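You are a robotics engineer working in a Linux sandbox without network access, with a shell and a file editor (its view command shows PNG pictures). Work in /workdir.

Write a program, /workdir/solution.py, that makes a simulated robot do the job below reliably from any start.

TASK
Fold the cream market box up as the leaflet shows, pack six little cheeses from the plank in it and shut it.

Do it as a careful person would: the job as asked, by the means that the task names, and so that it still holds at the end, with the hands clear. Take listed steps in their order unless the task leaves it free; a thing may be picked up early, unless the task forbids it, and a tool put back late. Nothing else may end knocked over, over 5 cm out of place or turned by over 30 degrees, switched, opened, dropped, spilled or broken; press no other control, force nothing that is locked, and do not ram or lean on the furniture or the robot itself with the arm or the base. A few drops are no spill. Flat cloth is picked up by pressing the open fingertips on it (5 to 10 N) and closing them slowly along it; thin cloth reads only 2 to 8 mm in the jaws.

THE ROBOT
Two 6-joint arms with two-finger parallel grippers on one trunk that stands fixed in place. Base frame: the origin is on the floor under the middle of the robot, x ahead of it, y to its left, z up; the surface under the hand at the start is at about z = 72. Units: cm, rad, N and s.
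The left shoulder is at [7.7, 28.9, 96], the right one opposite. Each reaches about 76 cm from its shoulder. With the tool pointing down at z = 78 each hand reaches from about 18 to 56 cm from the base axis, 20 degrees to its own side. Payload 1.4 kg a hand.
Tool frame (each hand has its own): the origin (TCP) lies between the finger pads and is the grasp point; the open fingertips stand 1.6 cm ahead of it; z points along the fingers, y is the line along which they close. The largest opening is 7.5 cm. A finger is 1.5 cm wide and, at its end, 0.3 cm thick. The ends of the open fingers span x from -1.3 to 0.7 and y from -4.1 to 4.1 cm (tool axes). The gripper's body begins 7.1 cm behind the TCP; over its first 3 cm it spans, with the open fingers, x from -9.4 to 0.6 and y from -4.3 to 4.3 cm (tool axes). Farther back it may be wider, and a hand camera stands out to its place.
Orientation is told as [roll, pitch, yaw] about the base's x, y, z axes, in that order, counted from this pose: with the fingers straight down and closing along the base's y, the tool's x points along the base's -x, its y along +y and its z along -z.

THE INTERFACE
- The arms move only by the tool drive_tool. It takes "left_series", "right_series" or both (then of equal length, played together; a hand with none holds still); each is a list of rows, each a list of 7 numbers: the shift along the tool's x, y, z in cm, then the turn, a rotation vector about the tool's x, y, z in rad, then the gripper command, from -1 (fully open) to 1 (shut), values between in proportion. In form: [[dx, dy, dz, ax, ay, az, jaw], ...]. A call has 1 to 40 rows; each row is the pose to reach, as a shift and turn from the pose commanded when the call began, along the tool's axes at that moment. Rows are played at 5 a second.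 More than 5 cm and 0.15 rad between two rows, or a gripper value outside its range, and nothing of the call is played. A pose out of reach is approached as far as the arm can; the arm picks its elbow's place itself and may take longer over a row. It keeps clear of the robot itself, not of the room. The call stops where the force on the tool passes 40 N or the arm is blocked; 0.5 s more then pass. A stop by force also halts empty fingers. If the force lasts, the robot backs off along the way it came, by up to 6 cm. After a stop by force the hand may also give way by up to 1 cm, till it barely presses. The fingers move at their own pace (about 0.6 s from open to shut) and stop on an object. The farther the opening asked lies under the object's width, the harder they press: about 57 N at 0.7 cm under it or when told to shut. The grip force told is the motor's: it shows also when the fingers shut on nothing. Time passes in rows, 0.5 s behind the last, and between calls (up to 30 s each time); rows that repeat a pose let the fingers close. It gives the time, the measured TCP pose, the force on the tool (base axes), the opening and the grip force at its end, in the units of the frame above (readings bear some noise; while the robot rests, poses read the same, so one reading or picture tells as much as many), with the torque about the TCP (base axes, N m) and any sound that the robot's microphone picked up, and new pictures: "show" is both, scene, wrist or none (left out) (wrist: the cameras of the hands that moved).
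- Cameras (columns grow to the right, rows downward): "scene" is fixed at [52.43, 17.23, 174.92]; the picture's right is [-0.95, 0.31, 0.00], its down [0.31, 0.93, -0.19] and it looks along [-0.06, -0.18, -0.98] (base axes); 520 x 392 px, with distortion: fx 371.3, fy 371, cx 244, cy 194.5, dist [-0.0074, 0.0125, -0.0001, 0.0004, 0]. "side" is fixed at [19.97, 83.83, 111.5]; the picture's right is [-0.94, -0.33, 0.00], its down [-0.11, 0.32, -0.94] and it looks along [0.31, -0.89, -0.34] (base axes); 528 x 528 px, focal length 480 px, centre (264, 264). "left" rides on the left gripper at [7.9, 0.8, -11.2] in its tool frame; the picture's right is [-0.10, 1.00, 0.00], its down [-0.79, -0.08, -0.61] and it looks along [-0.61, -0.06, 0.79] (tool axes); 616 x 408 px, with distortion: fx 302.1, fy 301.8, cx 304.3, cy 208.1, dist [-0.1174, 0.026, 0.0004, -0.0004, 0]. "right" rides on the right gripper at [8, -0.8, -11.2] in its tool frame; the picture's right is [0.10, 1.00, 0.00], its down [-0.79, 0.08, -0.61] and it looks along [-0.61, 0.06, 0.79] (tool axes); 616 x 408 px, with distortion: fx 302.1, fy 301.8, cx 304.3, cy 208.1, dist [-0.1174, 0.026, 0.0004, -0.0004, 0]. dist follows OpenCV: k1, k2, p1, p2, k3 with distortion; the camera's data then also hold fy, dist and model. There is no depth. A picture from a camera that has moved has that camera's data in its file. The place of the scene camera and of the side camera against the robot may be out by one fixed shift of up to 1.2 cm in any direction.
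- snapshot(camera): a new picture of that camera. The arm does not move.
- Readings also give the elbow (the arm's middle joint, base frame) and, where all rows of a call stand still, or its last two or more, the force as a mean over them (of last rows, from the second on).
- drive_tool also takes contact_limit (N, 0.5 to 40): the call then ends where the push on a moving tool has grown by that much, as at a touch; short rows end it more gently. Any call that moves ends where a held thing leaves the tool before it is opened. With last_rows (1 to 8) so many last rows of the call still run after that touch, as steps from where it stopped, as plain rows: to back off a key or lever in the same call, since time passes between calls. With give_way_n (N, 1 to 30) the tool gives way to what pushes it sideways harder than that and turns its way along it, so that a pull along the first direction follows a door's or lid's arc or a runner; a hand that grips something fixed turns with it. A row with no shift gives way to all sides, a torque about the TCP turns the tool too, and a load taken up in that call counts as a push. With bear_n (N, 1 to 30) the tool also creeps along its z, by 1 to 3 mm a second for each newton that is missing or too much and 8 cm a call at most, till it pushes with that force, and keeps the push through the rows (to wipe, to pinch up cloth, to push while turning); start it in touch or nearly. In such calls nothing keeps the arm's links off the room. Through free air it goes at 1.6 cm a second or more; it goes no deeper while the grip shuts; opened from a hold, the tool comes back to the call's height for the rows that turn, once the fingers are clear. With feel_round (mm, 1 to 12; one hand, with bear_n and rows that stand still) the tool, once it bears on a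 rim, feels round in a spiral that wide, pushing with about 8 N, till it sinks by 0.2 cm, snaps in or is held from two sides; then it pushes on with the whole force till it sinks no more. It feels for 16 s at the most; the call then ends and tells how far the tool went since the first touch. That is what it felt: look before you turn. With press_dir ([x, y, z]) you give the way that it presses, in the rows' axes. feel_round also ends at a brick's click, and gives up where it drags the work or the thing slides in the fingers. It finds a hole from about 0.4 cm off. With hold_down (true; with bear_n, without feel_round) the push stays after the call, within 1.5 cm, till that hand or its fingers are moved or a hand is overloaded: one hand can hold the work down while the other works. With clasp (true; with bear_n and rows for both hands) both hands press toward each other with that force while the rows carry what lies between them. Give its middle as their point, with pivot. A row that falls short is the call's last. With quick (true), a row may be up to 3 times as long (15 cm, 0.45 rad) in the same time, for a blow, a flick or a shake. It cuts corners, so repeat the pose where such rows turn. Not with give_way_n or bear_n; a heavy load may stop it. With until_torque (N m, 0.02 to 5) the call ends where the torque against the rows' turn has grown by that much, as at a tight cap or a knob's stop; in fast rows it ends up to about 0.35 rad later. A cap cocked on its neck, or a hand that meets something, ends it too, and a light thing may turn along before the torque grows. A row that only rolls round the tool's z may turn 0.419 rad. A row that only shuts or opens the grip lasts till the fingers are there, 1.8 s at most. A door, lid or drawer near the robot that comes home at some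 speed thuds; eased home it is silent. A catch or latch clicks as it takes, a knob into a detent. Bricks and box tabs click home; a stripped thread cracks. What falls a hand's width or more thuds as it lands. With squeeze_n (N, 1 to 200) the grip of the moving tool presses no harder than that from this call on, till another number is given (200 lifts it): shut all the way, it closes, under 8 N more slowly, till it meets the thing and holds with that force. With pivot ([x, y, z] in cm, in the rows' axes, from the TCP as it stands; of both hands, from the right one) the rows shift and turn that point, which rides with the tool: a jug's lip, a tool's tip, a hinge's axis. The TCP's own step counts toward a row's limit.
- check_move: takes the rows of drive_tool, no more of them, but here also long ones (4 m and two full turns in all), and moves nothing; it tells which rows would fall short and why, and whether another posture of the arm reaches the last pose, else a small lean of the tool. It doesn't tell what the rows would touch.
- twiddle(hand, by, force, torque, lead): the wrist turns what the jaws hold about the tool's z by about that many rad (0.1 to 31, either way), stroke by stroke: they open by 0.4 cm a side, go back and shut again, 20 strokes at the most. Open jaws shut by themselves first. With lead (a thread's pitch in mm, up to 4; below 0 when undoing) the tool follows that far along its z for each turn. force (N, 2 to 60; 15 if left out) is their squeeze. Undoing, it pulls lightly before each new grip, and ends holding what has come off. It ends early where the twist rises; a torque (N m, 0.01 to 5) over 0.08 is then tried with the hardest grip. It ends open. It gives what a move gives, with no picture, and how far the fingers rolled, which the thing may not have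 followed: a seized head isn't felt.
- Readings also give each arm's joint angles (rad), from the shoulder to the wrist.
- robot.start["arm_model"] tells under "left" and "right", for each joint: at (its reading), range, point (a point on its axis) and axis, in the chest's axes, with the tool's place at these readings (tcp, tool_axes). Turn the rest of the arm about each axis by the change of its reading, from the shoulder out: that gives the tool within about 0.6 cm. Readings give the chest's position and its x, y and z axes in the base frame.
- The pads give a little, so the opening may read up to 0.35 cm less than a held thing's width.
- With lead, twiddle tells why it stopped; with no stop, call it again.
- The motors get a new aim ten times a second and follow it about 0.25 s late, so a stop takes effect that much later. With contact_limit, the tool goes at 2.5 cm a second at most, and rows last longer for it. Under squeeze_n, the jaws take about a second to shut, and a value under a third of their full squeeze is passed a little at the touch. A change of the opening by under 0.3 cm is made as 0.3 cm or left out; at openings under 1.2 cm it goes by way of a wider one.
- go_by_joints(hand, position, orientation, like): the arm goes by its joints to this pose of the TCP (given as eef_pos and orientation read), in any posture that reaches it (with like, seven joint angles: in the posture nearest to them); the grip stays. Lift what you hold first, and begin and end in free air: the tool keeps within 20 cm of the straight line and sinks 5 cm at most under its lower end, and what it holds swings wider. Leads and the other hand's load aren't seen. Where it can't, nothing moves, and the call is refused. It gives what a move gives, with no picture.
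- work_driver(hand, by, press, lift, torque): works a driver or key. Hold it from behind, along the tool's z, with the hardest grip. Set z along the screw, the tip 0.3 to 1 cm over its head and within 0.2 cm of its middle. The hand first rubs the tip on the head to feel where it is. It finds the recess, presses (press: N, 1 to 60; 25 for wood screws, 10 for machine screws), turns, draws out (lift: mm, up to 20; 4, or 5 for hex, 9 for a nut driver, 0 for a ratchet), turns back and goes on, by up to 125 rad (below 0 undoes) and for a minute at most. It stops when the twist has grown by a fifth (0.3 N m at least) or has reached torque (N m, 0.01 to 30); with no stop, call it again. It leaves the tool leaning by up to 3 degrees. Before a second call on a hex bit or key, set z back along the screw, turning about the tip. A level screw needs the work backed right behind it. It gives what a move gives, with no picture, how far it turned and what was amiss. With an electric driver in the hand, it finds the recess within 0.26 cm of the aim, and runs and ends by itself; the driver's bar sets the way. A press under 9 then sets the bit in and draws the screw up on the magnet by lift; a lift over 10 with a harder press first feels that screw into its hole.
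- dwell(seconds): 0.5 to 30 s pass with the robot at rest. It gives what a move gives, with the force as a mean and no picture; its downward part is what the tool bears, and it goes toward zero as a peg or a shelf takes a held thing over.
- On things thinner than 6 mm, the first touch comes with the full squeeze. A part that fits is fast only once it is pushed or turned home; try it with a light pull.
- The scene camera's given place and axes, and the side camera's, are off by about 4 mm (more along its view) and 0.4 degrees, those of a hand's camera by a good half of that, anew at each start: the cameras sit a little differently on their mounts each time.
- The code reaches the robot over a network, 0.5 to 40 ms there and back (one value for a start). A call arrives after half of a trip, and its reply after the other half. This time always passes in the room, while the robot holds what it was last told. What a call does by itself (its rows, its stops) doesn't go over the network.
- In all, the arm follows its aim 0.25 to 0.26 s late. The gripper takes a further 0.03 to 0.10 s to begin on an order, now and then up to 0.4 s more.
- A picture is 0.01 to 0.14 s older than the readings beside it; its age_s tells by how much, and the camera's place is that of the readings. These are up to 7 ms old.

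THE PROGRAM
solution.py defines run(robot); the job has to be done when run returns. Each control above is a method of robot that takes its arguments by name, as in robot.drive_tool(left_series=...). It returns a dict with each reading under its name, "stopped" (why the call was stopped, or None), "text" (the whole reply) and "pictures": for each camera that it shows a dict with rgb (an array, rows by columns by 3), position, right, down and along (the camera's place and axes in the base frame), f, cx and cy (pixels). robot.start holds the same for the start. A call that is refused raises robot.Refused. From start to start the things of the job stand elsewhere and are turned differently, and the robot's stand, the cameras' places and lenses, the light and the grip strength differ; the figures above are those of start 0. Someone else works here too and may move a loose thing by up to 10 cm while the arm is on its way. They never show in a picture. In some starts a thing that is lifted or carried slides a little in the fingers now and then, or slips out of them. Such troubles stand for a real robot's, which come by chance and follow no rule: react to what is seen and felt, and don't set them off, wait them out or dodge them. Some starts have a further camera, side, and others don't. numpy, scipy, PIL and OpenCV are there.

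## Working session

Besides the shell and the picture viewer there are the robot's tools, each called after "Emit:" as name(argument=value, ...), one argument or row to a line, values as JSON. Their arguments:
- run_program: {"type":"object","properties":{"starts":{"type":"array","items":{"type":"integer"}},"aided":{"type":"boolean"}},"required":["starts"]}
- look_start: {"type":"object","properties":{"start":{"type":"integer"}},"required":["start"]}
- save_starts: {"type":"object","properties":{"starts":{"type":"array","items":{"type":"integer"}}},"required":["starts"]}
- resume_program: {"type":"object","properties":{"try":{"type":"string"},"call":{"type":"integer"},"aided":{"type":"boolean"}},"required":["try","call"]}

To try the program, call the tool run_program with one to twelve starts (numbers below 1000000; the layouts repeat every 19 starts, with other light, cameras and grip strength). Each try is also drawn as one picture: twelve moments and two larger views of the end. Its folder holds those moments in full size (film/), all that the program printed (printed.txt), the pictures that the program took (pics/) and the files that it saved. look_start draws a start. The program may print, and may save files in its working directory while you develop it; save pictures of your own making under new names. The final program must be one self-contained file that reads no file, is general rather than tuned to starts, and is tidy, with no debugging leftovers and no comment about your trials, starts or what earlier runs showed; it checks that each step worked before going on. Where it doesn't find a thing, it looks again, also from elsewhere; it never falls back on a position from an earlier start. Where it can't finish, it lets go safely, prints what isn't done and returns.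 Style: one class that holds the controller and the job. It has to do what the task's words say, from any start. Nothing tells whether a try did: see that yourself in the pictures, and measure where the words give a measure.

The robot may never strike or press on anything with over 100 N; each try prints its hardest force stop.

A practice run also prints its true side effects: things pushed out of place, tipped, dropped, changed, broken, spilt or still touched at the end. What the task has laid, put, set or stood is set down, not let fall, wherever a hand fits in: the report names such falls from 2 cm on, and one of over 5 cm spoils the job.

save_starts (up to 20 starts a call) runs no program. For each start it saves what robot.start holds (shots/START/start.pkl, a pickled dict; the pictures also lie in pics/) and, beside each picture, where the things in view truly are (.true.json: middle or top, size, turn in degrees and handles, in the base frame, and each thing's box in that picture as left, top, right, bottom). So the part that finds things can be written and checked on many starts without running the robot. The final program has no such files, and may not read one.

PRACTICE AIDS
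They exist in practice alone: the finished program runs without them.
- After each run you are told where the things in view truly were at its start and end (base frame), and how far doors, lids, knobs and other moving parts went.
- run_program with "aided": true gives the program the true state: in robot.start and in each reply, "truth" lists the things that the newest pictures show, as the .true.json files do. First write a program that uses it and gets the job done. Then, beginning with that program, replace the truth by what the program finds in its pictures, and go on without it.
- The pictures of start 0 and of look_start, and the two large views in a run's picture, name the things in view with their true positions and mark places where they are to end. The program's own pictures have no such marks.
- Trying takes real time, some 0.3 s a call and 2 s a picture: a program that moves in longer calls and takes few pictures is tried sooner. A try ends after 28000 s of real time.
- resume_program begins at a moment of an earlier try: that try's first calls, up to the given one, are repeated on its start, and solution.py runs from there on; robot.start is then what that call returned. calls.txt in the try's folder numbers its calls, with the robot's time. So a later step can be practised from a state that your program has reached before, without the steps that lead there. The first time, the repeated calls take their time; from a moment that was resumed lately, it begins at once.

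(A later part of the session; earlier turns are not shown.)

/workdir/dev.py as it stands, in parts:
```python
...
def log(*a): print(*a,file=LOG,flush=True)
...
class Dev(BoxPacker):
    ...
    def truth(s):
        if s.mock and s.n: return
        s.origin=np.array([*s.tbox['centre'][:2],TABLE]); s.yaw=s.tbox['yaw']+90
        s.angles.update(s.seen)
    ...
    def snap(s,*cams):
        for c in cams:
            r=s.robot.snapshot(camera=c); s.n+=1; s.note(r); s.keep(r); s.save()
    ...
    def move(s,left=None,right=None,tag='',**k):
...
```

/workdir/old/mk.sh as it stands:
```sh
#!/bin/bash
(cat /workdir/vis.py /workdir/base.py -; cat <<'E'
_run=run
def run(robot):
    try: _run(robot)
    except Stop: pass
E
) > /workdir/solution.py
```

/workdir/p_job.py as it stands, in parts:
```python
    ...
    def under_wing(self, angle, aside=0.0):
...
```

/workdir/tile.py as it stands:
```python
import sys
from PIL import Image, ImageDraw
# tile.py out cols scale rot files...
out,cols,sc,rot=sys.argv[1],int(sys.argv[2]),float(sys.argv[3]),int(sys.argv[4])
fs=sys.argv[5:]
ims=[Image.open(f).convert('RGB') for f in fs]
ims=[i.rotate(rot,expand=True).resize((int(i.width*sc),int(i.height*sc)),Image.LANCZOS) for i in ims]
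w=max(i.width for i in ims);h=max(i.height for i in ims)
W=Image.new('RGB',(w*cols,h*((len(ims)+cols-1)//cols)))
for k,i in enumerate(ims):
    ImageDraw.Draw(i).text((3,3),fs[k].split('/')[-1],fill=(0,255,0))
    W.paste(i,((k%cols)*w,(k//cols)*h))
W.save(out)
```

```bash
cd /workdir && cat p_head.py p_motion.py && cat mk.sh lg
```

```text
"""Folds the market box from its flat blank, packs six cheeses and shuts it.

Lengths are in cm and angles in degrees, joint angles in rad. The box frame has
its origin on the table under the middle of the floor, u toward the lid, v to
the left and z up. Panels are described where they lie in the flat blank.
"""
from collections import namedtuple

import cv2
import numpy as np
from scipy.spatial.transform import Rotation

HANDS = ("left", "right")
TABLE = 72.0
CARD = 0.3
OPEN = 7.5
TIP = (0.0, 0.0, 1.6)
DOWN = np.diag([-1.0, 1.0, -1.0])
JOINTS = [0, 1, 3, 4, 5, 6]
STIFFNESS = np.array([80.0, 80.0, 80.0, 12.0, 12.0, 10.0])
FLEX = np.radians([0.0, 0.0, 0.0, 1.1, 1.0, 1.0])

# A place for a hand: its point `tip` (tool axes) at `point`, pushing with `force`.
Way = namedtuple("Way", "point turn width tip force", defaults=(None, TIP, (0, 0, 0)))
Panel = namedtuple("Panel", "parent pivot axis outline")


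def mirrored(outline):
    return [(u, -v) for u, v in outline]


def whole(half):
    return half + mirrored(half)[::-1]


SIDE = [(-6.8, 9.65), (6.8, 9.65), (6.8, 14.52), (-6.8, 14.52)]
FRONT_EAR = [(-6.8, 9.95), (-12.75, 9.95), (-12.75, 13.25), (-10.8, 14.3), (-6.8, 14.3)]
BACK_EAR = [(6.8, 9.95), (12.6, 9.95), (12.6, 13.25), (10.7, 14.3), (6.8, 14.3)]
WING = [(12.7, 9.2), (24.65, 9.2), (23.25, 13.25), (17.2, 13.25), (14.9, 11.98), (13.37, 10.58)]
INNER = [(-17.45, 3.7), (-17.75, 3.8), (-17.75, 6.8), (-17.45, 6.9), (-17.45, 9.1), (-12.75, 9.35)]
PANELS = {
    "floor": Panel(None, None, None, whole([(-7.15, 9.65), (7.15, 9.65)])),
    "left side": Panel("floor", (0, 9.65), (1, 0, 0), SIDE),
    "right side": Panel("floor", (0, -9.65), (-1, 0, 0), mirrored(SIDE)),
    "left front ear": Panel("left side", (-6.8, 0), (0, 1, 0), FRONT_EAR),
    "right front ear": Panel("right side", (-6.8, 0), (0, 1, 0), mirrored(FRONT_EAR)),
    "left back ear": Panel("left side", (6.8, 0), (0, -1, 0), BACK_EAR),
    "right back ear": Panel("right side", (6.8, 0), (0, -1, 0), mirrored(BACK_EAR)),
    "front wall": Panel("floor", (-7.15, 0), (0, 1, 0), whole([(-12.05, 9.65), (-7.15, 9.65)])),
    "wall top": Panel("front wall", (-12.05, 0), (0, 1, 0), whole([(-12.75, 9.35), (-12.05, 9.35)])),
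    "inner wall": Panel("wall top", (-12.75, 0), (0, 1, 0), whole(INNER)),
    "back wall": Panel("floor", (7.15, 0), (0, -1, 0), whole([(7.15, 9.65), (12.1, 9.65)])),
    "lid": Panel("back wall", (12.1, 0), (0, -1, 0), whole([(12.1, 9.2), (25.35, 9.2)])),
    "left lid wing": Panel("lid", (0, 9.2), (1, 0, 0), WING),
    "right lid wing": Panel("lid", (0, -9.2), (-1, 0, 0), mirrored(WING)),
    "lid flap": Panel("lid", (25.35, 0), (0, -1, 0), whole([(25.35, 8.65), (29.5, 7.45)])),
}


def spin(vector):
    """Matrix of a rotation vector in rad."""
    angle = np.sqrt(np.dot(vector, vector))
    if angle < 1e-12:
        return np.eye(3)
    x, y, z = np.asarray(vector) / angle
    cross = np.array([[0, -z, y], [z, 0, -x], [-y, x, 0]])
    return np.eye(3) + np.sin(angle) * cross + (1 - np.cos(angle)) * cross @ cross


def unspin(matrix):
    return Rotation.from_matrix(matrix).as_rotvec()


def rx(angle):
    return spin([np.radians(angle), 0, 0])


def ry(angle):
    return spin([0, np.radians(angle), 0])


def rz(angle):
    return spin([0, 0, np.radians(angle)])


def lean(azimuth, tilt, roll=0.0):
    """Tool turn: rolled about the vertical, then tilted to point toward the azimuth."""
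    return rz(azimuth) @ ry(-tilt) @ rz(roll - azimuth) @ DOWN


def sweep(start, end, step=10.0):
    """Values after start up to end, at most a step apart."""
    count = max(1, int(np.ceil(abs(end - start) / step)))
    return np.linspace(start, end, count + 1)[1:]


def panel_frames(angles):
    """Turn and shift that take each panel from the flat blank to the box frame."""
    frames = {}
    for name, panel in PANELS.items():
        if panel.parent is None:
            frames[name] = (np.eye(3), np.array([0, 0, CARD / 2]))
            continue
        turn, shift = frames[panel.parent]
        fold = spin(np.radians(angles[name]) * np.array(panel.axis, float))
        pivot = np.array([*panel.pivot, 0.0])
        frames[name] = (turn @ fold, shift + turn @ (pivot - fold @ pivot))
    return frames


class Failed(Exception):
    """A step could not be done."""


class BoxPacker:
    def __init__(self, robot):
        self.robot = robot
        self.reply = robot.start
        self.arms = {hand: self.arm_model(robot.start, hand) for hand in HANDS}
        self.offsets = {hand: np.zeros(6) for hand in HANDS}
        self.mounts = {hand: np.zeros(3) for hand in HANDS}
        self.origin = np.array([0.0, 0.0, TABLE])
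        self.yaw = 0.0
        self.angles = {name: 0.0 for name in PANELS if name != "floor"}
        self.widths = {hand: OPEN for hand in HANDS}
        self.commands, self.goals = {}, {}
        for hand in HANDS:
            self.resync(hand)

    # ------------------------------------------------------------ kinematics

    @staticmethod
    def arm_model(start, hand):
        model = start["arm_model"][hand]
        chest = np.array(start["chest position"], float)
        axes = np.array(model["axis"], float)[JOINTS]
        left, _, right = np.linalg.svd(np.array(model["tool_axes"]).T)
        return {"at": np.array(model["at"])[JOINTS], "range": np.array(model["range"])[JOINTS],
                "points": np.array(model["point"])[JOINTS] + chest,
                "axes": axes / np.linalg.norm(axes, axis=1)[:, None],
                "tcp": np.array(model["tcp"]) + chest, "turn": left @ right}

    def forward(self, hand, joints):
        """Place and turn of the TCP, and a point and the axis of each joint."""
        arm = self.arms[hand]
        turn, shift, points, axes = np.eye(3), np.zeros(3), [], []
        for point, axis, angle in zip(arm["points"], arm["axes"], joints - arm["at"]):
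            points.append(turn @ point + shift)
            axes.append(turn @ axis)
            step = spin(axis * angle)
            shift = shift + turn @ (point - step @ point)
            turn = turn @ step
        return turn @ arm["tcp"] + shift, turn @ arm["turn"], np.array(points), np.array(axes)

    def inverse(self, hand, place, turn, joints):
        """Joint angles for a pose, near the given ones, and how far they fall short."""
        limits = self.arms[hand]["range"] + self.offsets[hand][:, None]
        for _ in range(40):
            at, now, points, axes = self.forward(hand, joints)
            error = np.r_[place - at, 20 * unspin(turn @ now.T)]
            if np.linalg.norm(error) < 0.05:
                break
            jacobian = np.vstack([np.cross(axes, at - points).T, 20 * axes.T])
            step = np.linalg.solve(jacobian.T @ jacobian + np.eye(6), jacobian.T @ error)
            step *= min(1.0, 0.4 / np.abs(step).max())
            joints = np.clip(joints + step, limits[:, 0], limits[:, 1])
        return joints, np.linalg.norm(error)

    def joint_errors(self, hand, joints):
        """True joint angles less those read: fixed offsets and the sag of the wrist."""
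        place, turn, points, axes = self.forward(hand, joints)
        torque = np.cross(place - 12 * turn[:, 2] - points, [0, 0, -0.0785])
        torque[3] += np.cross(points[4] - points[3], [0, 0, -0.039])
        return self.offsets[hand] + FLEX * (torque * axes).sum(1)

    def displaced(self, hand, place, turn, joints, change):
        """A pose as it is after the joints have moved by a small change."""
        before, after = self.forward(hand, joints), self.forward(hand, joints + change)
        return place + after[0] - before[0], after[1] @ before[1].T @ turn

    def joints(self, hand):
        return np.array(self.reply[hand + "_joint angles"])[JOINTS]

    def reading(self, hand):
        turn = Rotation.from_euler("xyz", self.reply[hand + "_orientation"]).as_matrix() @ DOWN
        return np.array(self.reply[hand + "_eef_pos"], float), turn

    def pose(self, hand):
        """Where the TCP truly is, as far as known."""
        joints = self.joints(hand)
        return self.displaced(hand, *self.reading(hand), joints, self.joint_errors(hand, joints))

    def to_world(self, point):
        return self.origin + rz(self.yaw) @ np.asarray(point, float)

    def to_box(self, point):
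        return rz(self.yaw).T @ (np.asarray(point, float) - self.origin)

    def where(self, hand, tip=TIP):
        """A point of the tool in the box frame."""
        place, turn = self.pose(hand)
        return self.to_box(place + turn @ np.array(tip, float))

    # ---------------------------------------------------------------- motion

    def resync(self, hand):
        self.commands[hand] = self.reading(hand)
        self.goals[hand] = (*self.pose(hand), np.zeros(3))

    def fixed(self, point, turn, width=None):
        """A way given in the base frame."""
        return Way(self.to_box(point), rz(self.yaw).T @ turn, width)

    def plan(self, hand, ways, step, swing):
        """Rows through the ways: the true pose meant, its command and the opening."""
        place, turn, force = self.goals[hand]
        width, joints, rows = self.widths[hand], self.joints(hand), []
        for way in ways:
            tip = np.array(way.tip, float)
            first, last = place + turn @ tip, self.to_world(way.point)
            twist = unspin(turn.T @ rz(self.yaw) @ way.turn)
            push = rz(self.yaw) @ np.array(way.force, float)
            width = width if way.width is None else way.width
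            count = int(np.ceil(max(1, np.linalg.norm(last - first) / step, np.linalg.norm(twist) / swing,
                                    np.linalg.norm(push - force) / 2.5)))
            for part in np.arange(1, count + 1) / count:
                now, point = turn @ spin(twist * part), first + (last - first) * part
                goal = (point - now @ tip, now, force + (push - force) * part)
                joints, _ = self.inverse(hand, goal[0], now, joints)
                _, _, points, axes = self.forward(hand, joints)
                change = np.cross(axes, point - points) @ goal[2] / 100 * (1 / STIFFNESS + FLEX)
                change -= self.joint_errors(hand, joints)
                rows.append((goal, self.displaced(hand, goal[0], now, joints, change), width))
            place, turn, force = goal
        return rows

    def series(self, hand, rows):
        place, turn = self.commands[hand]
        return [[*map(float, turn.T @ (p - place)), *map(float, unspin(turn.T @ t)),
                 float(np.clip(1 - 2 * width / OPEN, -1, 1))] for _, (p, t), width in rows]

    def move(self, left=None, right=None, step=3.0, swing=0.11, **options):
        """Takes the hands through their ways together. Tells whether they went all the way."""
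        plans = {hand: self.plan(hand, ways, step, swing)
                 for hand, ways in zip(HANDS, (left, right)) if ways}
        length = max(map(len, plans.values()))
        for first in range(0, length, 40):
            parts = {hand: (rows + rows[-1:] * (length - len(rows)))[first:first + 40]
                     for hand, rows in plans.items()}
            self.call("drive_tool", **{hand + "_series": self.series(hand, rows)
                                       for hand, rows in parts.items()}, **options)
            for hand, rows in parts.items():
                self.goals[hand], self.commands[hand], self.widths[hand] = rows[-1]
            if self.reply["stopped"] or "out of reach" in self.reply["text"]:
                for hand in parts:
                    self.resync(hand)
                return False
        return True

    def call(self, control, **arguments):
        self.reply = getattr(self.robot, control)(**arguments)

    def on_panel(self, name, spot, heading, side, angles=None, width=None, back=0.0):
        """The way that has the fingers flat on both faces of a panel.

        The fingertips are at the spot, or so far back from it, and point toward the heading, both
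        as in the flat blank. The camera is to the left (side 1) or right (-1) of the heading.
        """
        turn, shift = panel_frames({**self.angles, **(angles or {})})[name]
        along, camera = rz(heading)[:, 0], side * rz(heading)[:, 1]
        point = turn @ (np.array([*spot, 0.0]) - back * along) + shift
        return Way(point, turn @ np.column_stack([camera, np.cross(along, camera), along]), width)

#!/bin/bash
# usage: ./mk.sh 'Dev args' <<< body using c
cd /workdir
(cat p_head.py p_motion.py; cat p_vision.py 2>/dev/null; cat p_job.py dev.py; echo "def body(c):"; sed 's/^/    /'; cat <<E
def run(robot):
    c=Dev(robot,$1)
    try: body(c)
    except Halt: log('HALT')
    finally: c.finish()
E
) > solution.py
#!/bin/bash
d=$(ls -d /workdir/runs/* | tail -1); echo $d; cut -c1-${1:-230} $d/log.txt; tail -n 5 $d/printed.txt 2>/dev/null
```

```bash
cd /workdir && cat p_job.py dev.py
```

```text
    # ------------------------------------------------------------------- job

    def pin_and_lift(self):
        thumb = (-0.6, -3.75, 1.6)
        pin, start = lean(-90, 15, -90), rz(12) @ rx(15) @ DOWN
        self.move([Way((0, 10.6, 8), pin, 0)], [Way((0, -15.8, 8), start, OPEN, thumb)])
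        self.move([Way((0, 10.6, 1.2), pin), Way((0, 10.6, 0.5), pin, force=(0, 0, -3)),
                   Way((0, 10.6, 0.5), pin, force=(0, -3, -13))],
                  [Way((0, -15.5, 1.5), start, tip=thumb)], step=1.5)
        self.move(right=[Way((0, -15.5, -0.9), start, tip=thumb), Way((0, -13.2, -0.7), start, tip=thumb),
                         Way((0, -14.5, 0), start, tip=thumb, force=(0, 7.5, -3))], step=0.7)

        def arc(angle, turn, push, radius=24.2):
            along = rx(-angle)[:, 1]
            return Way((0, 9.65, 0) - radius * along, turn @ DOWN, tip=thumb, force=push * along)

        self.move(right=[arc(7, rz(12) @ rx(15), 7.5), arc(11, rz(12) @ rx(15) @ ry(-30), 6.5),
                         arc(13, rz(-10) @ rx(35) @ ry(-30), 5.5), arc(13, rx(55) @ ry(-25), 3),
                         arc(10, rx(55) @ ry(-25), 0, 21.0)], step=1.2)

    def side_grip(self, hand, angle, width=None, back=0.0, lift=0.0, u=0.0, tilt=30):
        sign = 1 if hand == "left" else -1
        name = hand + " side"
        way = self.on_panel(name, (u, sign * 11.05), sign * (tilt - 90), -sign, {name: angle}, width, back)
        return way._replace(point=way.point + (0, 0, lift))

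    @staticmethod
    def tipped(way, pivot, turn):
        """A way that rides with the box as this is turned about a point."""
        return way._replace(point=pivot + turn @ (way.point - np.array(pivot, float)), turn=turn @ way.turn)

    def act(self, hand, ways, **options):
        return self.move(**{hand: ways}, **options)

    def crease_side(self, hand, start):
        self.act(hand, [self.side_grip(hand, a, lift=-0.7) for a in sweep(start, 142)], step=1, tag='over')
        self.wait(12)
        self.act(hand, [self.side_grip(hand, a, lift=-0.3) for a in sweep(142, 88)], step=1)
        self.angles[hand + " side"] = 86

    def fold_ear(self, hand, end, first, final=140):
        sign = 1 if hand == "left" else -1
        name, side = hand + (" back ear" if end > 0 else " front ear"), hand + " side"

        def grip(angle, wall=72, width=None, back=0.0):
            return self.on_panel(name, (end * 10.0, sign * 12.0), -sign * 90, -sign * end,
                                 {name: angle, side: wall}, width, back)

        start = grip(first, 72, 4.5)
        over = grip(0, self.angles[side]).point
        self.act(hand, [start._replace(point=over + (0, 0, 6))])
        self.act(hand, [start._replace(point=over)], step=1.5)
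        self.act(hand, [grip(first, 68, 0)] * 5, squeeze_n=30, tag='pinch')
        self.act(hand, [grip(a) for a in sweep(first, final, 6)], step=1, tag='over')
        self.wait(10)
        self.act(hand, [grip(a) for a in sweep(final, 88, 6)], step=1, tag='back')
        self.act(hand, [grip(88, 74, 3.0)] * 3 + [grip(88, 74, 3.0, 6)], step=1.5, tag='off')

    def take_side(self, hand, u=0.0, tilt=30):
        rest = self.angles[hand + " side"]
        self.act(hand, [self.side_grip(hand, rest, 3.5, back=1, lift=6, u=u, tilt=tilt)])
        self.act(hand, [self.side_grip(hand, rest, 3.5, u=u, tilt=tilt)], step=1.5)
        self.act(hand, [self.side_grip(hand, rest, 0, u=u, tilt=tilt)] * 5 + [self.side_grip(hand, 88, u=u, tilt=tilt)], squeeze_n=50, tag='took')

    def leave_side(self, hand, u=0.0, tilt=30):
        self.act(hand, [self.side_grip(hand, 85, 3.0, u=u, tilt=tilt)] * 3 + [self.side_grip(hand, 85, 3.0, back=1, lift=6, u=u, tilt=tilt)], step=1.5)

    def pitch_front(self, top=63):
        grips = {hand: self.side_grip(hand, 88, tilt=-10) for hand in HANDS}

        def ways(hand, angles):
            tipped = [self.tipped(grips[hand], (-7.15, 0, 0), ry(-a)) for a in angles]
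            return [way._replace(point=way.point + (a / 5.3, 0, 0)) for way, a in zip(tipped, angles)]

        for part in (sweep(0, 20, 4), sweep(20, top, 4)):
            self.move(*(ways(hand, part) for hand in HANDS), step=2, tag='pitch')
        self.snap('side')
        self.wait(8)
        self.move(*(ways(hand, sweep(top, 0, 4)) for hand in HANDS), step=2, tag='unpitch')

    def roll_front(self, v=-3.0):
        def way(u, z, width, tilt=0.0, outer=0.3, force=(0, 0, 0)):
            return Way((u, v, z), rx(18) @ ry(-tilt) @ rz(90) @ DOWN, width, (0, -width / 2 - outer, 1.6), force)

        def edge(angle, gap=0.0, lift=0.0):
            sin, cos = np.sin(np.radians(angle)), np.cos(np.radians(angle))
            return way(-7.3 - 10.9 * cos - gap, 10.4 * sin - 1.9 + lift, 0, np.interp(angle, (30, 70), (10, 20)),
                       force=(np.interp(angle, (30, 90), (0, 2.5)), 0, 0))

        def over(angle, reach=4.2):
            sin, cos = np.sin(np.radians(angle)), np.cos(np.radians(angle))
            u = -7.15 + 0.5 * sin + reach * sin - 0.2 * cos + np.interp(angle, (0, 20), (0, 0.5))
            push = np.interp(angle, (0, 20), (2.5, 4.5))
            return way(u, 5.05 + reach * cos + 0.2 * sin, np.interp(angle, (0, 60), (0, 6.0)), np.interp(angle, (0, 70), (20, 0)),
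                       0.3, (push * cos, 0, -push * sin))

        def inward(angle, reach=3.6):
            sin, cos = np.sin(np.radians(angle)), np.cos(np.radians(angle))
            u = -6.45 + reach * sin - 0.15 * cos
            width = u + 7.4 + np.interp(angle, (100, 130), (1.4, 0))
            return way(u, 5.0 + reach * cos + 0.15 * sin, width, 0, 0, (0, 0, -np.interp(angle, (100, 125, 150), (6, 8, 4))))

        def grip(z, width, down=0.0, u=-6.8):
            return Way((u, v, z), rx(18) @ rz(90) @ DOWN, width, TIP, (0, 0, -down))

        start, held = self.angles["front wall"], self.held("left")
        self.move(right=[edge(start, 1.2, 9)])
        self.move(right=[edge(start, 1.2, -0.5)], step=1.5)
        self.move(right=[edge(a) for a in sweep(start, 90, 5)], step=1.2, tag='90')
        self.move(right=[over(a) for a in sweep(0, 70, 8)], step=0.8, tag='t70')
        self.follow("left", held)
        self.move(right=[inward(100)], step=0.8, tag='t100')
        self.follow("left", held)
        self.move(right=[inward(a) for a in sweep(100, 125, 6)], step=0.8, tag='t125')
        self.move(right=[inward(a) for a in sweep(125, 145, 6)], step=0.8, tag='t145')
        self.move(right=[grip(0.7, 3.8, 2.5, -5.4)] * 3, step=0.8, tag='low')
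        self.move(right=[grip(0.7, 0, 1)] * 8, squeeze_n=200, tag='shut')
        self.move(right=[grip(0.7, 1.6)] * 3 + [grip(3.5, 1.6)], step=1)
        self.move(right=[grip(3.5, 0)] * 7, squeeze_n=20)
        self.move(right=[grip(2.5, 0, 30), grip(2.5, 0)], tag='drag')
        self.move(right=[grip(2.5, 2.5)] * 3 + [grip(7, 2.5)], step=1.5)
        press = [Way((-6.8, v, z), rx(18) @ rz(45) @ DOWN, 0, TIP, (0, 0, -f)) for z, f in ((7, 0), (5.3, 0), (5.3, 25), (5.3, 0), (8, 0))]
        self.move(right=press, step=1, tag='press')

    def pitch_back(self, top=72):
        grip = self.side_grip("left", 90, u=2, tilt=48, lift=0.4)

        def ways(angles):
            tipped = [self.tipped(grip, (7.15, 0, 0), ry(a)) for a in angles]
            return [way._replace(point=way.point - (a / 4.0, 0, 0)) for way, a in zip(tipped, angles)]

        for part in (sweep(0, 20, 4), sweep(20, 40, 4), sweep(40, top, 4)):
            self.move(ways(part), step=2, tag='pitch')
        self.wait(10)
        self.move(ways(sweep(top, 0, 4)), step=2, tag='unpitch')

    def held(self, hand):
        place, turn = self.pose(hand)
        return self.where(hand), rz(-self.yaw) @ turn

    def follow(self, hand, held):
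        place, turn = self.pose(hand)
        self.yaw += np.degrees(unspin(turn @ (rz(self.yaw) @ held[1]).T)[2])
        self.origin[:2] += (place + turn @ np.array(TIP) - self.to_world(held[0]))[:2]

    def front_grip(self, hand, width=None, lift=0.0, v=5.0, tilt=32):
        sign = 1 if hand == "left" else -1
        return Way((-6.8, sign * v, 2.2 + lift), rx(-sign * tilt) @ rz(-sign * 90) @ DOWN, width)

    def take_front(self, hand):
        self.act(hand, [self.front_grip(hand, 3.8, 7)])
        self.act(hand, [self.front_grip(hand, 3.8)], step=1.5)
        self.act(hand, [self.front_grip(hand, 0)] * 5, squeeze_n=50, tag='front')

    def leave_front(self, hand):
        self.act(hand, [self.front_grip(hand, 3.5)] * 3 + [self.front_grip(hand, 3.5, 8)], step=1.5)

    def wing_grip(self, hand, wall, lid, wing, width=None, back=0.0, slant=35):
        sign = 1 if hand == "left" else -1
        name = hand + " lid wing"
        return self.on_panel(name, (21.3, sign * 11.4), sign * (slant - 180), -sign,
                             {"back wall": wall, "lid": lid, name: wing}, width, back)

    def under_wing(self, angle, aside=0.0):
        normal, along = ry(-angle)[:, 2], ry(-angle)[:, 0]
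        axis = ry(-np.interp(angle, (30, 80), (10, 0))) @ rx(-np.interp(angle, (45, 88), (50, 35))) @ (0, 0, -1)
        across = normal - axis * (normal @ axis)
        across /= np.linalg.norm(across)
        width = np.interp(angle, (60, 88), (6.5, 4))
        point = (7.15, 11.2 + aside, 0.15) + np.interp(angle, (35, 85), (10.3, 14.1)) * along + (4.2 * (normal @ axis) - 0.15) * normal
        return Way(point, np.column_stack([np.cross(-across, axis), -across, axis]), width, (0, width / 2, 1.6))

    def raise_lid(self):
        start = self.angles["back wall"]
        way = self.under_wing(start, 4)
        self.move([way._replace(point=way.point + (0, 0, 8))])
        self.move([way, self.under_wing(start)], step=1.5, tag='under')
        self.move([self.under_wing(a) for a in sweep(start, 60, 5)], step=1.5, tag='60')
        self.move([self.under_wing(a) for a in sweep(60, 86, 5)], step=1.5, tag='86')
        self.move([self.wing_grip("left", 87, 0, 0, 0)] * 6, squeeze_n=40, tag='pinch')
        self.angles["back wall"] = 87

    def take_wing(self, hand):
        self.act(hand, [self.wing_grip(hand, 87, 0, 0, 4.5, 7)])
        self.act(hand, [self.wing_grip(hand, 87, 0, 0, 4.5)], step=1.5)
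        self.act(hand, [self.wing_grip(hand, 87, 0, 0, 0)] * 6, squeeze_n=40, tag='pinch')

    def fork(self, hand, v, front, width, back=0.0):
        sign = 1 if hand == "left" else -1
        way = self.on_panel("lid", (21.0, sign * v), sign * (30 - 180), -sign, None, width, back)
        normal = panel_frames(self.angles)["lid"][0][:, 2]
        return way._replace(point=way.point + (front - width / 2) * normal)

    def fold_wing(self, hand, gap=1.8):
        self.act(hand, [self.wing_grip(hand, 87, 0, a) for a in sweep(0, 115, 6)], step=1, tag='wing')
        self.wait(7)
        self.act(hand, [self.wing_grip(hand, 87, 0, a) for a in sweep(115, 70, 6)], step=1)
        self.act(hand, [self.wing_grip(hand, 87, 0, 70, 3)] * 3 + [self.wing_grip(hand, 87, 0, 70, 3, 5)], step=1.5, tag='off')
        self.act(hand, [self.fork(hand, 14.3, 2.4, 4.5, 4), self.fork(hand, 14.3, 2.4, 4.5)], step=1.5)
        self.act(hand, [self.fork(hand, 9.3, 2.4, 4.0)], step=0.8, tag='in')
        self.act(hand, [self.fork(hand, v, w - 0.15, w) for v, w in ((8.2, 2.8), (7.2, 2.2), (6.5, gap), (6.5, gap))], step=0.5, tag='hem')
        self.wait(10)

    def leave_wing(self, hand):
        self.act(hand, [self.fork(hand, 8.0, 3.0, 4.5), self.fork(hand, 13.5, 3.0, 4.5), self.fork(hand, 13.5, 3.0, 4.5, 6)], step=1, tag='left wing')

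    def carry(self, x, y, yaw, **grips):
        self.origin, self.yaw = np.array([x, y, TABLE]), yaw
        self.move(**{hand: [way] for hand, way in grips.items()}, step=1, tag='carry')
        self.truth()

# ---------------------------------------------------------------- development only
import pickle, glob, copy, os
np.set_printoptions(precision=2,suppress=True,linewidth=200)
LOG=open('log.txt','w')
def log(*a): print(*a,file=LOG,flush=True)
def f1(v): return '('+' '.join('%.1f'%x for x in v)+')'
def short(k): return ''.join(x[0] for x in k.split()).upper()
class Halt(Exception): pass
KNOWN={0:dict(left=[0.07,-0.64,1.02,-0.59,-0.67,-1.93],right=[-0.16,2.25,-3.37,4.19,2.87,-2.42])}
class Dev(BoxPacker):
    strict=True
    def __init__(s,robot,resume=None,known=None):
        s.n=0; s.states={}; s.true={}; s.tag=''; s.tips={h:TIP for h in HANDS}; s.shots=[]; s.tbox=None; s.seen={}
        s.mock='mock' in robot.start
        if resume:
            run,call=resume; s.robot=robot
            s.states={k:v for k,v in pickle.load(open(glob.glob('/workdir/runs/%03d_*/state.pkl'%run)[0],'rb')).items() if k<=call}
            s.__dict__.update(copy.deepcopy(s.states[call])); s.n=call; s.mock='mock' in robot.start
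            s.reply=robot.setpose(s.reply) if s.mock else robot.start
        else:
            super().__init__(robot)
            if known is not None:
                for h in HANDS: s.offsets[h]=np.radians(KNOWN[known][h]); s.resync(h)
        s.note()
    def save(s):
        d={k:v for k,v in s.__dict__.items() if k not in('robot','states','reply','shots')}
        d['reply']={k:v for k,v in s.reply.items() if k not in('pictures','text','arm_model','truth')}
        s.states[s.n]=copy.deepcopy(d)
    def finish(s):
        pickle.dump(s.states,open('state.pkl','wb')); pickle.dump(s.shots,open('shots.pkl','wb'))
    def note(s,reply=None):
        t=(reply or s.reply).get('truth'); s.seen={}; s.cheeses_true=[]
        for x in (t['things'] if isinstance(t,dict) else t) if t else []:
            if x['name']=='cream market box': s.tbox=x
            if x['name']=='little cheese': s.cheeses_true.append(x)
            if 'now' in x: s.seen[x['name'][17:]]=x['now']
        s.true.update(s.seen)
    def truth(s):
        if s.mock and s.n: return
        s.origin=np.array([*s.tbox['centre'][:2],TABLE]); s.yaw=s.tbox['yaw']+90
        s.angles.update(s.seen)
    def call(s,control,**a):
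        super().call(control,**a); s.n+=1; s.note()
    def snap(s,*cams):
        for c in cams:
            r=s.robot.snapshot(camera=c); s.n+=1; s.note(r); s.keep(r); s.save()
    def keep(s,r=None):
        s.shots.append(dict(n=s.n,pictures=(r or s.reply)['pictures'],reply={k:v for k,v in s.reply.items() if k not in('pictures','text')},true=dict(s.true),seen=dict(s.seen),box=s.tbox,angles=dict(s.angles),origin=s.origin.copy(),yaw=s.yaw))
    def status(s):
        if not s.tbox or s.mock: return ''
        return ' B%s%+.0f/%d '%(f1(s.to_box(s.tbox['centre'])[:2]),s.tbox['yaw']+90-s.yaw,s.tbox['tilt'])+' '.join('%s=%.0f'%(short(k),v) for k,v in s.seen.items() if abs(v)>1.4)
    def wait(s,t):
        s.call('dwell',seconds=t); s.save()
    def move(s,left=None,right=None,tag='',**k):
        ok=super().move(left,right,**k); t=''
        for h,w in zip(HANDS,(left,right)):
            if not w: continue
            p=s.where(h,w[-1].tip); t+=' %s%s d%s F%s'%(h[0],f1(p),f1(p-w[-1].point),f1(rz(-s.yaw)@s.reply[h+'_force']))
            g=s.reply[h+'_grip_width']
            if abs(g-s.widths[h])>.12: t+=' w%.2f'%g
        extra=[l for l in s.reply['text'].split('\n') if not l.startswith(('time','left_','right_','chest','truth','stop')) and 'joints allow' not in l and 'picture' not in l]
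        log('%d %s'%(s.n,tag)+t+s.status(),s.reply['stopped'] or '',*extra)
        if s.reply.get('pictures'): s.keep()
        s.save()
        if not ok and s.strict and not s.reply['stopped'] and not s.mock: raise Halt
        return ok
```

View /workdir/tmp/t.png

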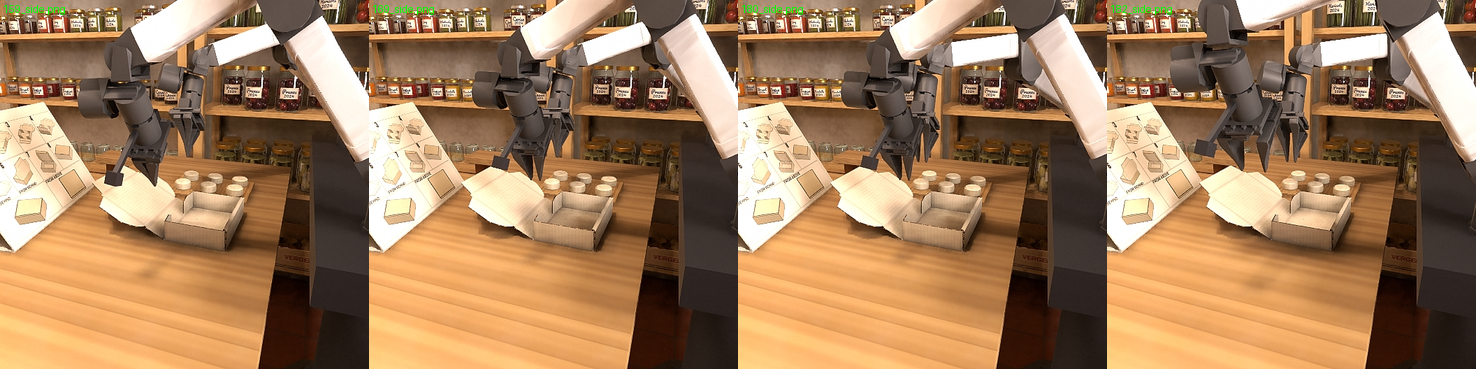

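```bash
cd /workdir && ./lg 260 | head -50; ls runs/041_start0 runs/041_start0/film runs/041_start0/pics; tail -n 40 solution.py | head -38
```

```text
/workdir/runs/041_start0
105  r(-6.8 -5.1 9.4) d(0.0 -0.1 0.2) F(-2.5 -2.2 0.1) B(0.0 0.0)+0/0 LS=89 LBE=83 RFE=90 WT=80 LFE=90 IW=99 FW=90 RS=89 
106  r(-6.7 -5.0 2.6) d(0.1 -0.0 0.4) F(-0.5 -1.2 0.7) B(0.0 0.0)+0/0 LS=89 RFE=90 WT=80 IW=99 FW=90 LBE=83 RS=89 LFE=90 
107 front r(-7.0 -5.0 2.5) d(-0.2 -0.0 0.3) F(-0.1 0.2 -0.3) w0.87 B(0.3 0.1)+0/0 LS=89 RFE=90 WT=81 IW=100 FW=90 LBE=83 RS=89 LFE=90 
108  l(-0.3 23.9 16.1) d(-0.3 -0.1 0.1) F(-4.1 -0.9 -1.1) B(0.3 0.2)+0/0 RFE=90 WT=81 IW=100 FW=90 RS=89 LFE=90 RBE=83 LS=89 
109 carry r(-5.9 -4.4 2.8) d(0.9 0.6 0.6) F(2.3 1.6 1.9) w0.87 B(1.5 0.3)+1/2 RFE=90 WT=81 IW=100 FW=90 RS=89 LFE=90 RBE=83 LS=89 
110  l(17.3 15.3 11.3) d(-0.0 0.1 0.1) F(-3.9 -1.4 0.2) B(0.0 0.0)-1/3 RFE=90 WT=81 IW=100 FW=90 RS=89 LFE=90 RBE=83 
111 under l(17.3 11.2 2.8) d(-0.1 0.0 -0.3) F(2.4 0.4 -0.6) B(0.0 0.0)+0/2 RFE=90 WT=81 IW=100 FW=90 RS=89 LBE=83 L=4 
112 60 l(14.7 11.9 9.0) d(-0.1 0.7 -0.8) F(5.3 1.8 -1.5) B(0.1 -0.2)-1/2 RFE=90 WT=81 IW=100 FW=90 RS=89 LBE=86 LFE=90 
113 86 l(8.5 11.3 14.0) d(-0.0 0.1 -0.2) F(-2.2 -1.1 -0.3) B(0.1 -0.3)-2/2 RFE=90 WT=81 IW=100 FW=90 RS=89 LFE=90 LBE=82 LS=89 
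114 pinch l(7.9 11.3 14.4) d(-0.0 -0.1 0.1) F(0.3 -0.9 -0.4) B(0.1 -0.3)-2/2 RFE=90 WT=80 IW=100 FW=90 RS=89 LFE=90 LBE=82 
115  r(-7.0 -5.1 9.7) d(-0.2 -0.1 -0.5) F(0.9 1.8 -0.9) B(0.1 -0.3)-2/0 RFE=90 WT=80 IW=99 FW=90 RS=89 LBE=82 LFE=90 
116  r(-4.1 -16.1 19.7) d(-0.1 -0.1 -0.3) F(-2.2 0.0 -1.0) B(0.1 -0.3)-2/0 LBE=82 LS=89 L=2 RS=89 BW=26 LFE=90 RFE=90 
117  r(8.1 -15.4 20.2) d(-0.1 0.0 0.2) F(-3.4 -1.7 -0.8) B(0.1 -0.3)-2/0 LBE=82 LS=89 L=2 BW=26 LFE=90 RBE=83 
118  r(7.9 -11.4 14.7) d(-0.0 0.0 0.4) F(-3.1 -1.8 -0.3) B(0.1 -0.3)-2/0 RBE=83 LBE=82 LS=89 RS=89 L=2 BW=26 
119 pinch r(7.9 -11.4 14.2) d(0.0 0.0 -0.1) F(1.7 0.1 -0.1) B(0.1 -0.3)-2/0 RBE=83 LBE=82 LS=89 RS=89 L=2 BW=26 
121 wing l(5.8 8.3 14.4) d(-0.1 0.1 0.0) F(0.3 1.0 0.6) B(0.1 -0.3)-2/0 LBE=82 RBE=83 LS=89 RS=89 L=2 BW=26 
123  l(5.7 9.8 14.2) d(-0.1 -0.2 -0.2) F(1.2 -0.4 -0.4) B(0.1 -0.3)-2/0 RBE=83 LBE=82 LS=89 RS=89 L=2 LFE=90 
124 off l(3.3 10.9 18.3) d(-0.1 -0.1 -0.3) F(-0.3 0.2 -1.1) B(0.1 -0.3)-2/0 RBE=83 RS=89 L=2 LS=89 BW=26 LBE=82 LFE=90 
125  l(7.8 14.4 14.3) d(0.1 0.1 0.3) F(-2.2 -0.5 0.4) B(0.1 -0.3)-2/0 RBE=83 RS=89 LBE=82 LS=89 L=2 BW=26 
126 in l(7.4 9.4 13.7) d(-0.1 0.1 -0.3) F(0.5 1.0 0.6) B(0.1 -0.3)-2/0 LBE=82 RBE=83 LS=89 RS=89 L=2 BW=26 
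127 hem l(7.0 6.7 14.2) d(-0.2 0.2 0.2) F(-0.8 0.0 -0.8) B(0.1 -0.3)-2/0 LBE=82 RBE=83 LS=89 RS=89 L=2 BW=26 
130 wing r(5.9 -8.2 14.7) d(0.0 0.0 0.3) F(-1.6 -2.9 0.0) B(0.1 -0.3)-2/0 LBE=82 RBE=83 LS=89 RS=89 BW=26 L=2 
132  r(5.7 -10.1 14.0) d(-0.1 -0.1 -0.4) F(-1.4 -1.0 -0.1) B(0.1 -0.3)-2/0 RBE=83 LBE=82 RS=89 LS=89 L=2 BW=26 
133 off r(3.4 -10.9 18.5) d(0.1 -0.0 -0.1) F(2.5 1.9 -0.1) B(0.1 -0.3)-2/0 LBE=82 LS=89 L=2 BW=26 RS=89 RBE=83 LFE=90 
134  r(7.6 -14.3 14.3) d(-0.1 -0.0 0.3) F(-3.3 -1.7 0.3) B(0.1 -0.3)-2/0 LBE=82 LS=89 RBE=83 RS=89 L=2 BW=26 
135 in r(7.4 -9.3 14.3) d(-0.0 0.0 0.3) F(-1.9 -1.7 -0.6) B(0.1 -0.3)-2/0 LBE=82 RBE=83 LS=89 RS=89 L=2 BW=26 
136 hem r(7.1 -6.5 14.3) d(0.0 0.0 0.2) F(-0.8 -0.4 -0.6) B(0.1 -0.3)-2/0 LBE=82 RBE=83 LS=89 L=2 RS=89 BW=26 
139 left wing l(7.3 16.3 19.2) d(-0.1 -0.2 -0.0) F(-0.2 -0.6 -0.1) B(0.1 -0.3)-2/0 RBE=83 L=2 RS=89 BW=26 LBE=82 WT=80 
{'front wall': 89.5, 'wall top': 80.1, 'inner wall': 99.0, 'right front ear': 89.6, 'right side': 88.9, 'left front ear': 89.6, 'left side': 88.8, 'left back ear': 81.7, 'right back ear': 82.8, 'back wall': 26.4, 'right lid wing': 0.2, 'lid': 2.5, 'left lid wi
runs/041_start0:
calls.txt
film
film.png
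log.txt
pics
printed.txt
shots.pkl
solution.py
state.pkl

runs/041_start0/film:
00_250s.png
01_264s.png
02_278s.png
03_295s.png
04_319s.png
05_336s.png
06_336s.png
07_356s.png
08_376s.png
09_403s.png
10_425s.png
11_429s.png

runs/041_start0/pics:
141_side.json
141_side.png
159_side.json
159_side.png
169_side.json
169_side.png
180_side.json
180_side.png
182_side.json
182_side.png
        if not s.tbox or s.mock: return ''
        return ' B%s%+.0f/%d '%(f1(s.to_box(s.tbox['centre'])[:2]),s.tbox['yaw']+90-s.yaw,s.tbox['tilt'])+' '.join('%s=%.0f'%(short(k),v) for k,v in s.seen.items() if abs(v)>1.4)
    def wait(s,t):
        s.call('dwell',seconds=t); s.save()
    def move(s,left=None,right=None,tag='',**k):
        ok=super().move(left,right,**k); t=''
        for h,w in zip(HANDS,(left,right)):
            if not w: continue
            p=s.where(h,w[-1].tip); t+=' %s%s d%s F%s'%(h[0],f1(p),f1(p-w[-1].point),f1(rz(-s.yaw)@s.reply[h+'_force']))
            g=s.reply[h+'_grip_width']
            if abs(g-s.widths[h])>.12: t+=' w%.2f'%g
        extra=[l for l in s.reply['text'].split('\n') if not l.startswith(('time','left_','right_','chest','truth','stop')) and 'joints allow' not in l and 'picture' not in l]
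        log('%d %s'%(s.n,tag)+t+s.status(),s.reply['stopped'] or '',*extra)
        if s.reply.get('pictures'): s.keep()
        s.save()
        if not ok and s.strict and not s.reply['stopped'] and not s.mock: raise Halt
        return ok
def body(c):
    c.truth()
    c.take_front('right')
    g=lambda w,b=0,l=0: c.side_grip('left',90,w,b,.4+l,2,48)
    c.move([g(3.5)]*3+[g(3.5,0,7),Way((0,24,16),DOWN)])
    c.carry(38,12,0,right=c.front_grip('right'))
    c.raise_lid()
    c.leave_front('right')
    c.move(right=[Way((-4,-16,20),c.wing_grip('right',87,0,0).turn)])
    c.take_wing('right')
    c.snap('side')
    c.fold_wing('left')
    c.snap('side')
    c.fold_wing('right')
    c.snap('side')
    c.leave_wing('left')
    c.snap('side')
    log(c.true)
def run(robot):
    c=Dev(robot,resume=(40,104))
    try: body(c)
```

```bash
cd /workdir && sed -n '100,125p' runs/041_start0/calls.txt | cut -c1-150; python3 tile.py tmp/t.png 4 0.7 0 runs/041_start0/film/0[0-3]*.png; python3 -c "
from PIL import Image; print(Image.open('tmp/t.png').size)"
```

```text
100 305.7 s drive_tool
101 308.1 s drive_tool
102 318.6 s dwell
103 323.0 s drive_tool
104 323.0 s snapshot
105 326.1 s drive_tool
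106 327.6 s drive_tool
107 330.0 s drive_tool
108 333.3 s drive_tool
109 336.0 s drive_tool
110 338.6 s drive_tool
111 340.9 s drive_tool
112 342.6 s drive_tool
113 344.4 s drive_tool
114 346.1 s drive_tool
115 348.7 s drive_tool
116 350.2 s drive_tool
117 351.7 s drive_tool
118 353.2 s drive_tool
119 356.0 s drive_tool
120 356.0 s snapshot
121 360.5 s drive_tool
122 368.0 s dwell
123 370.1 s drive_tool
124 372.3 s drive_tool
125 375.8 s drive_tool
(1792, 280)
```

View /workdir/tmp/t.png

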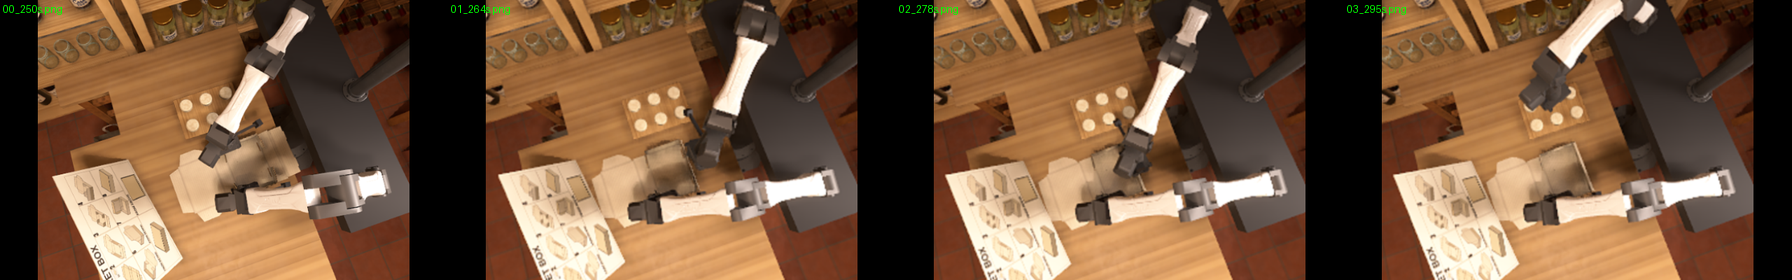

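```bash
cd /workdir && ./mk.sh 'resume=(41,109)' <<'EOF'
c.truth(); log(c.angles)
start=26
way=c.under_wing(start,4)
c.move([way._replace(point=way.point+(0,0,8))])
c.move([way],step=1.5); c.snap('side')
c.move([c.under_wing(start)],step=1.5,tag='under'); c.snap('side')
for a in (40,50,60,72,86):
    c.move([c.under_wing(a)],step=1.5,tag=str(a)); c.snap('side'); log({k:round(v) for k,v in c.seen.items()})
EOF
```

```text
(no output)
```

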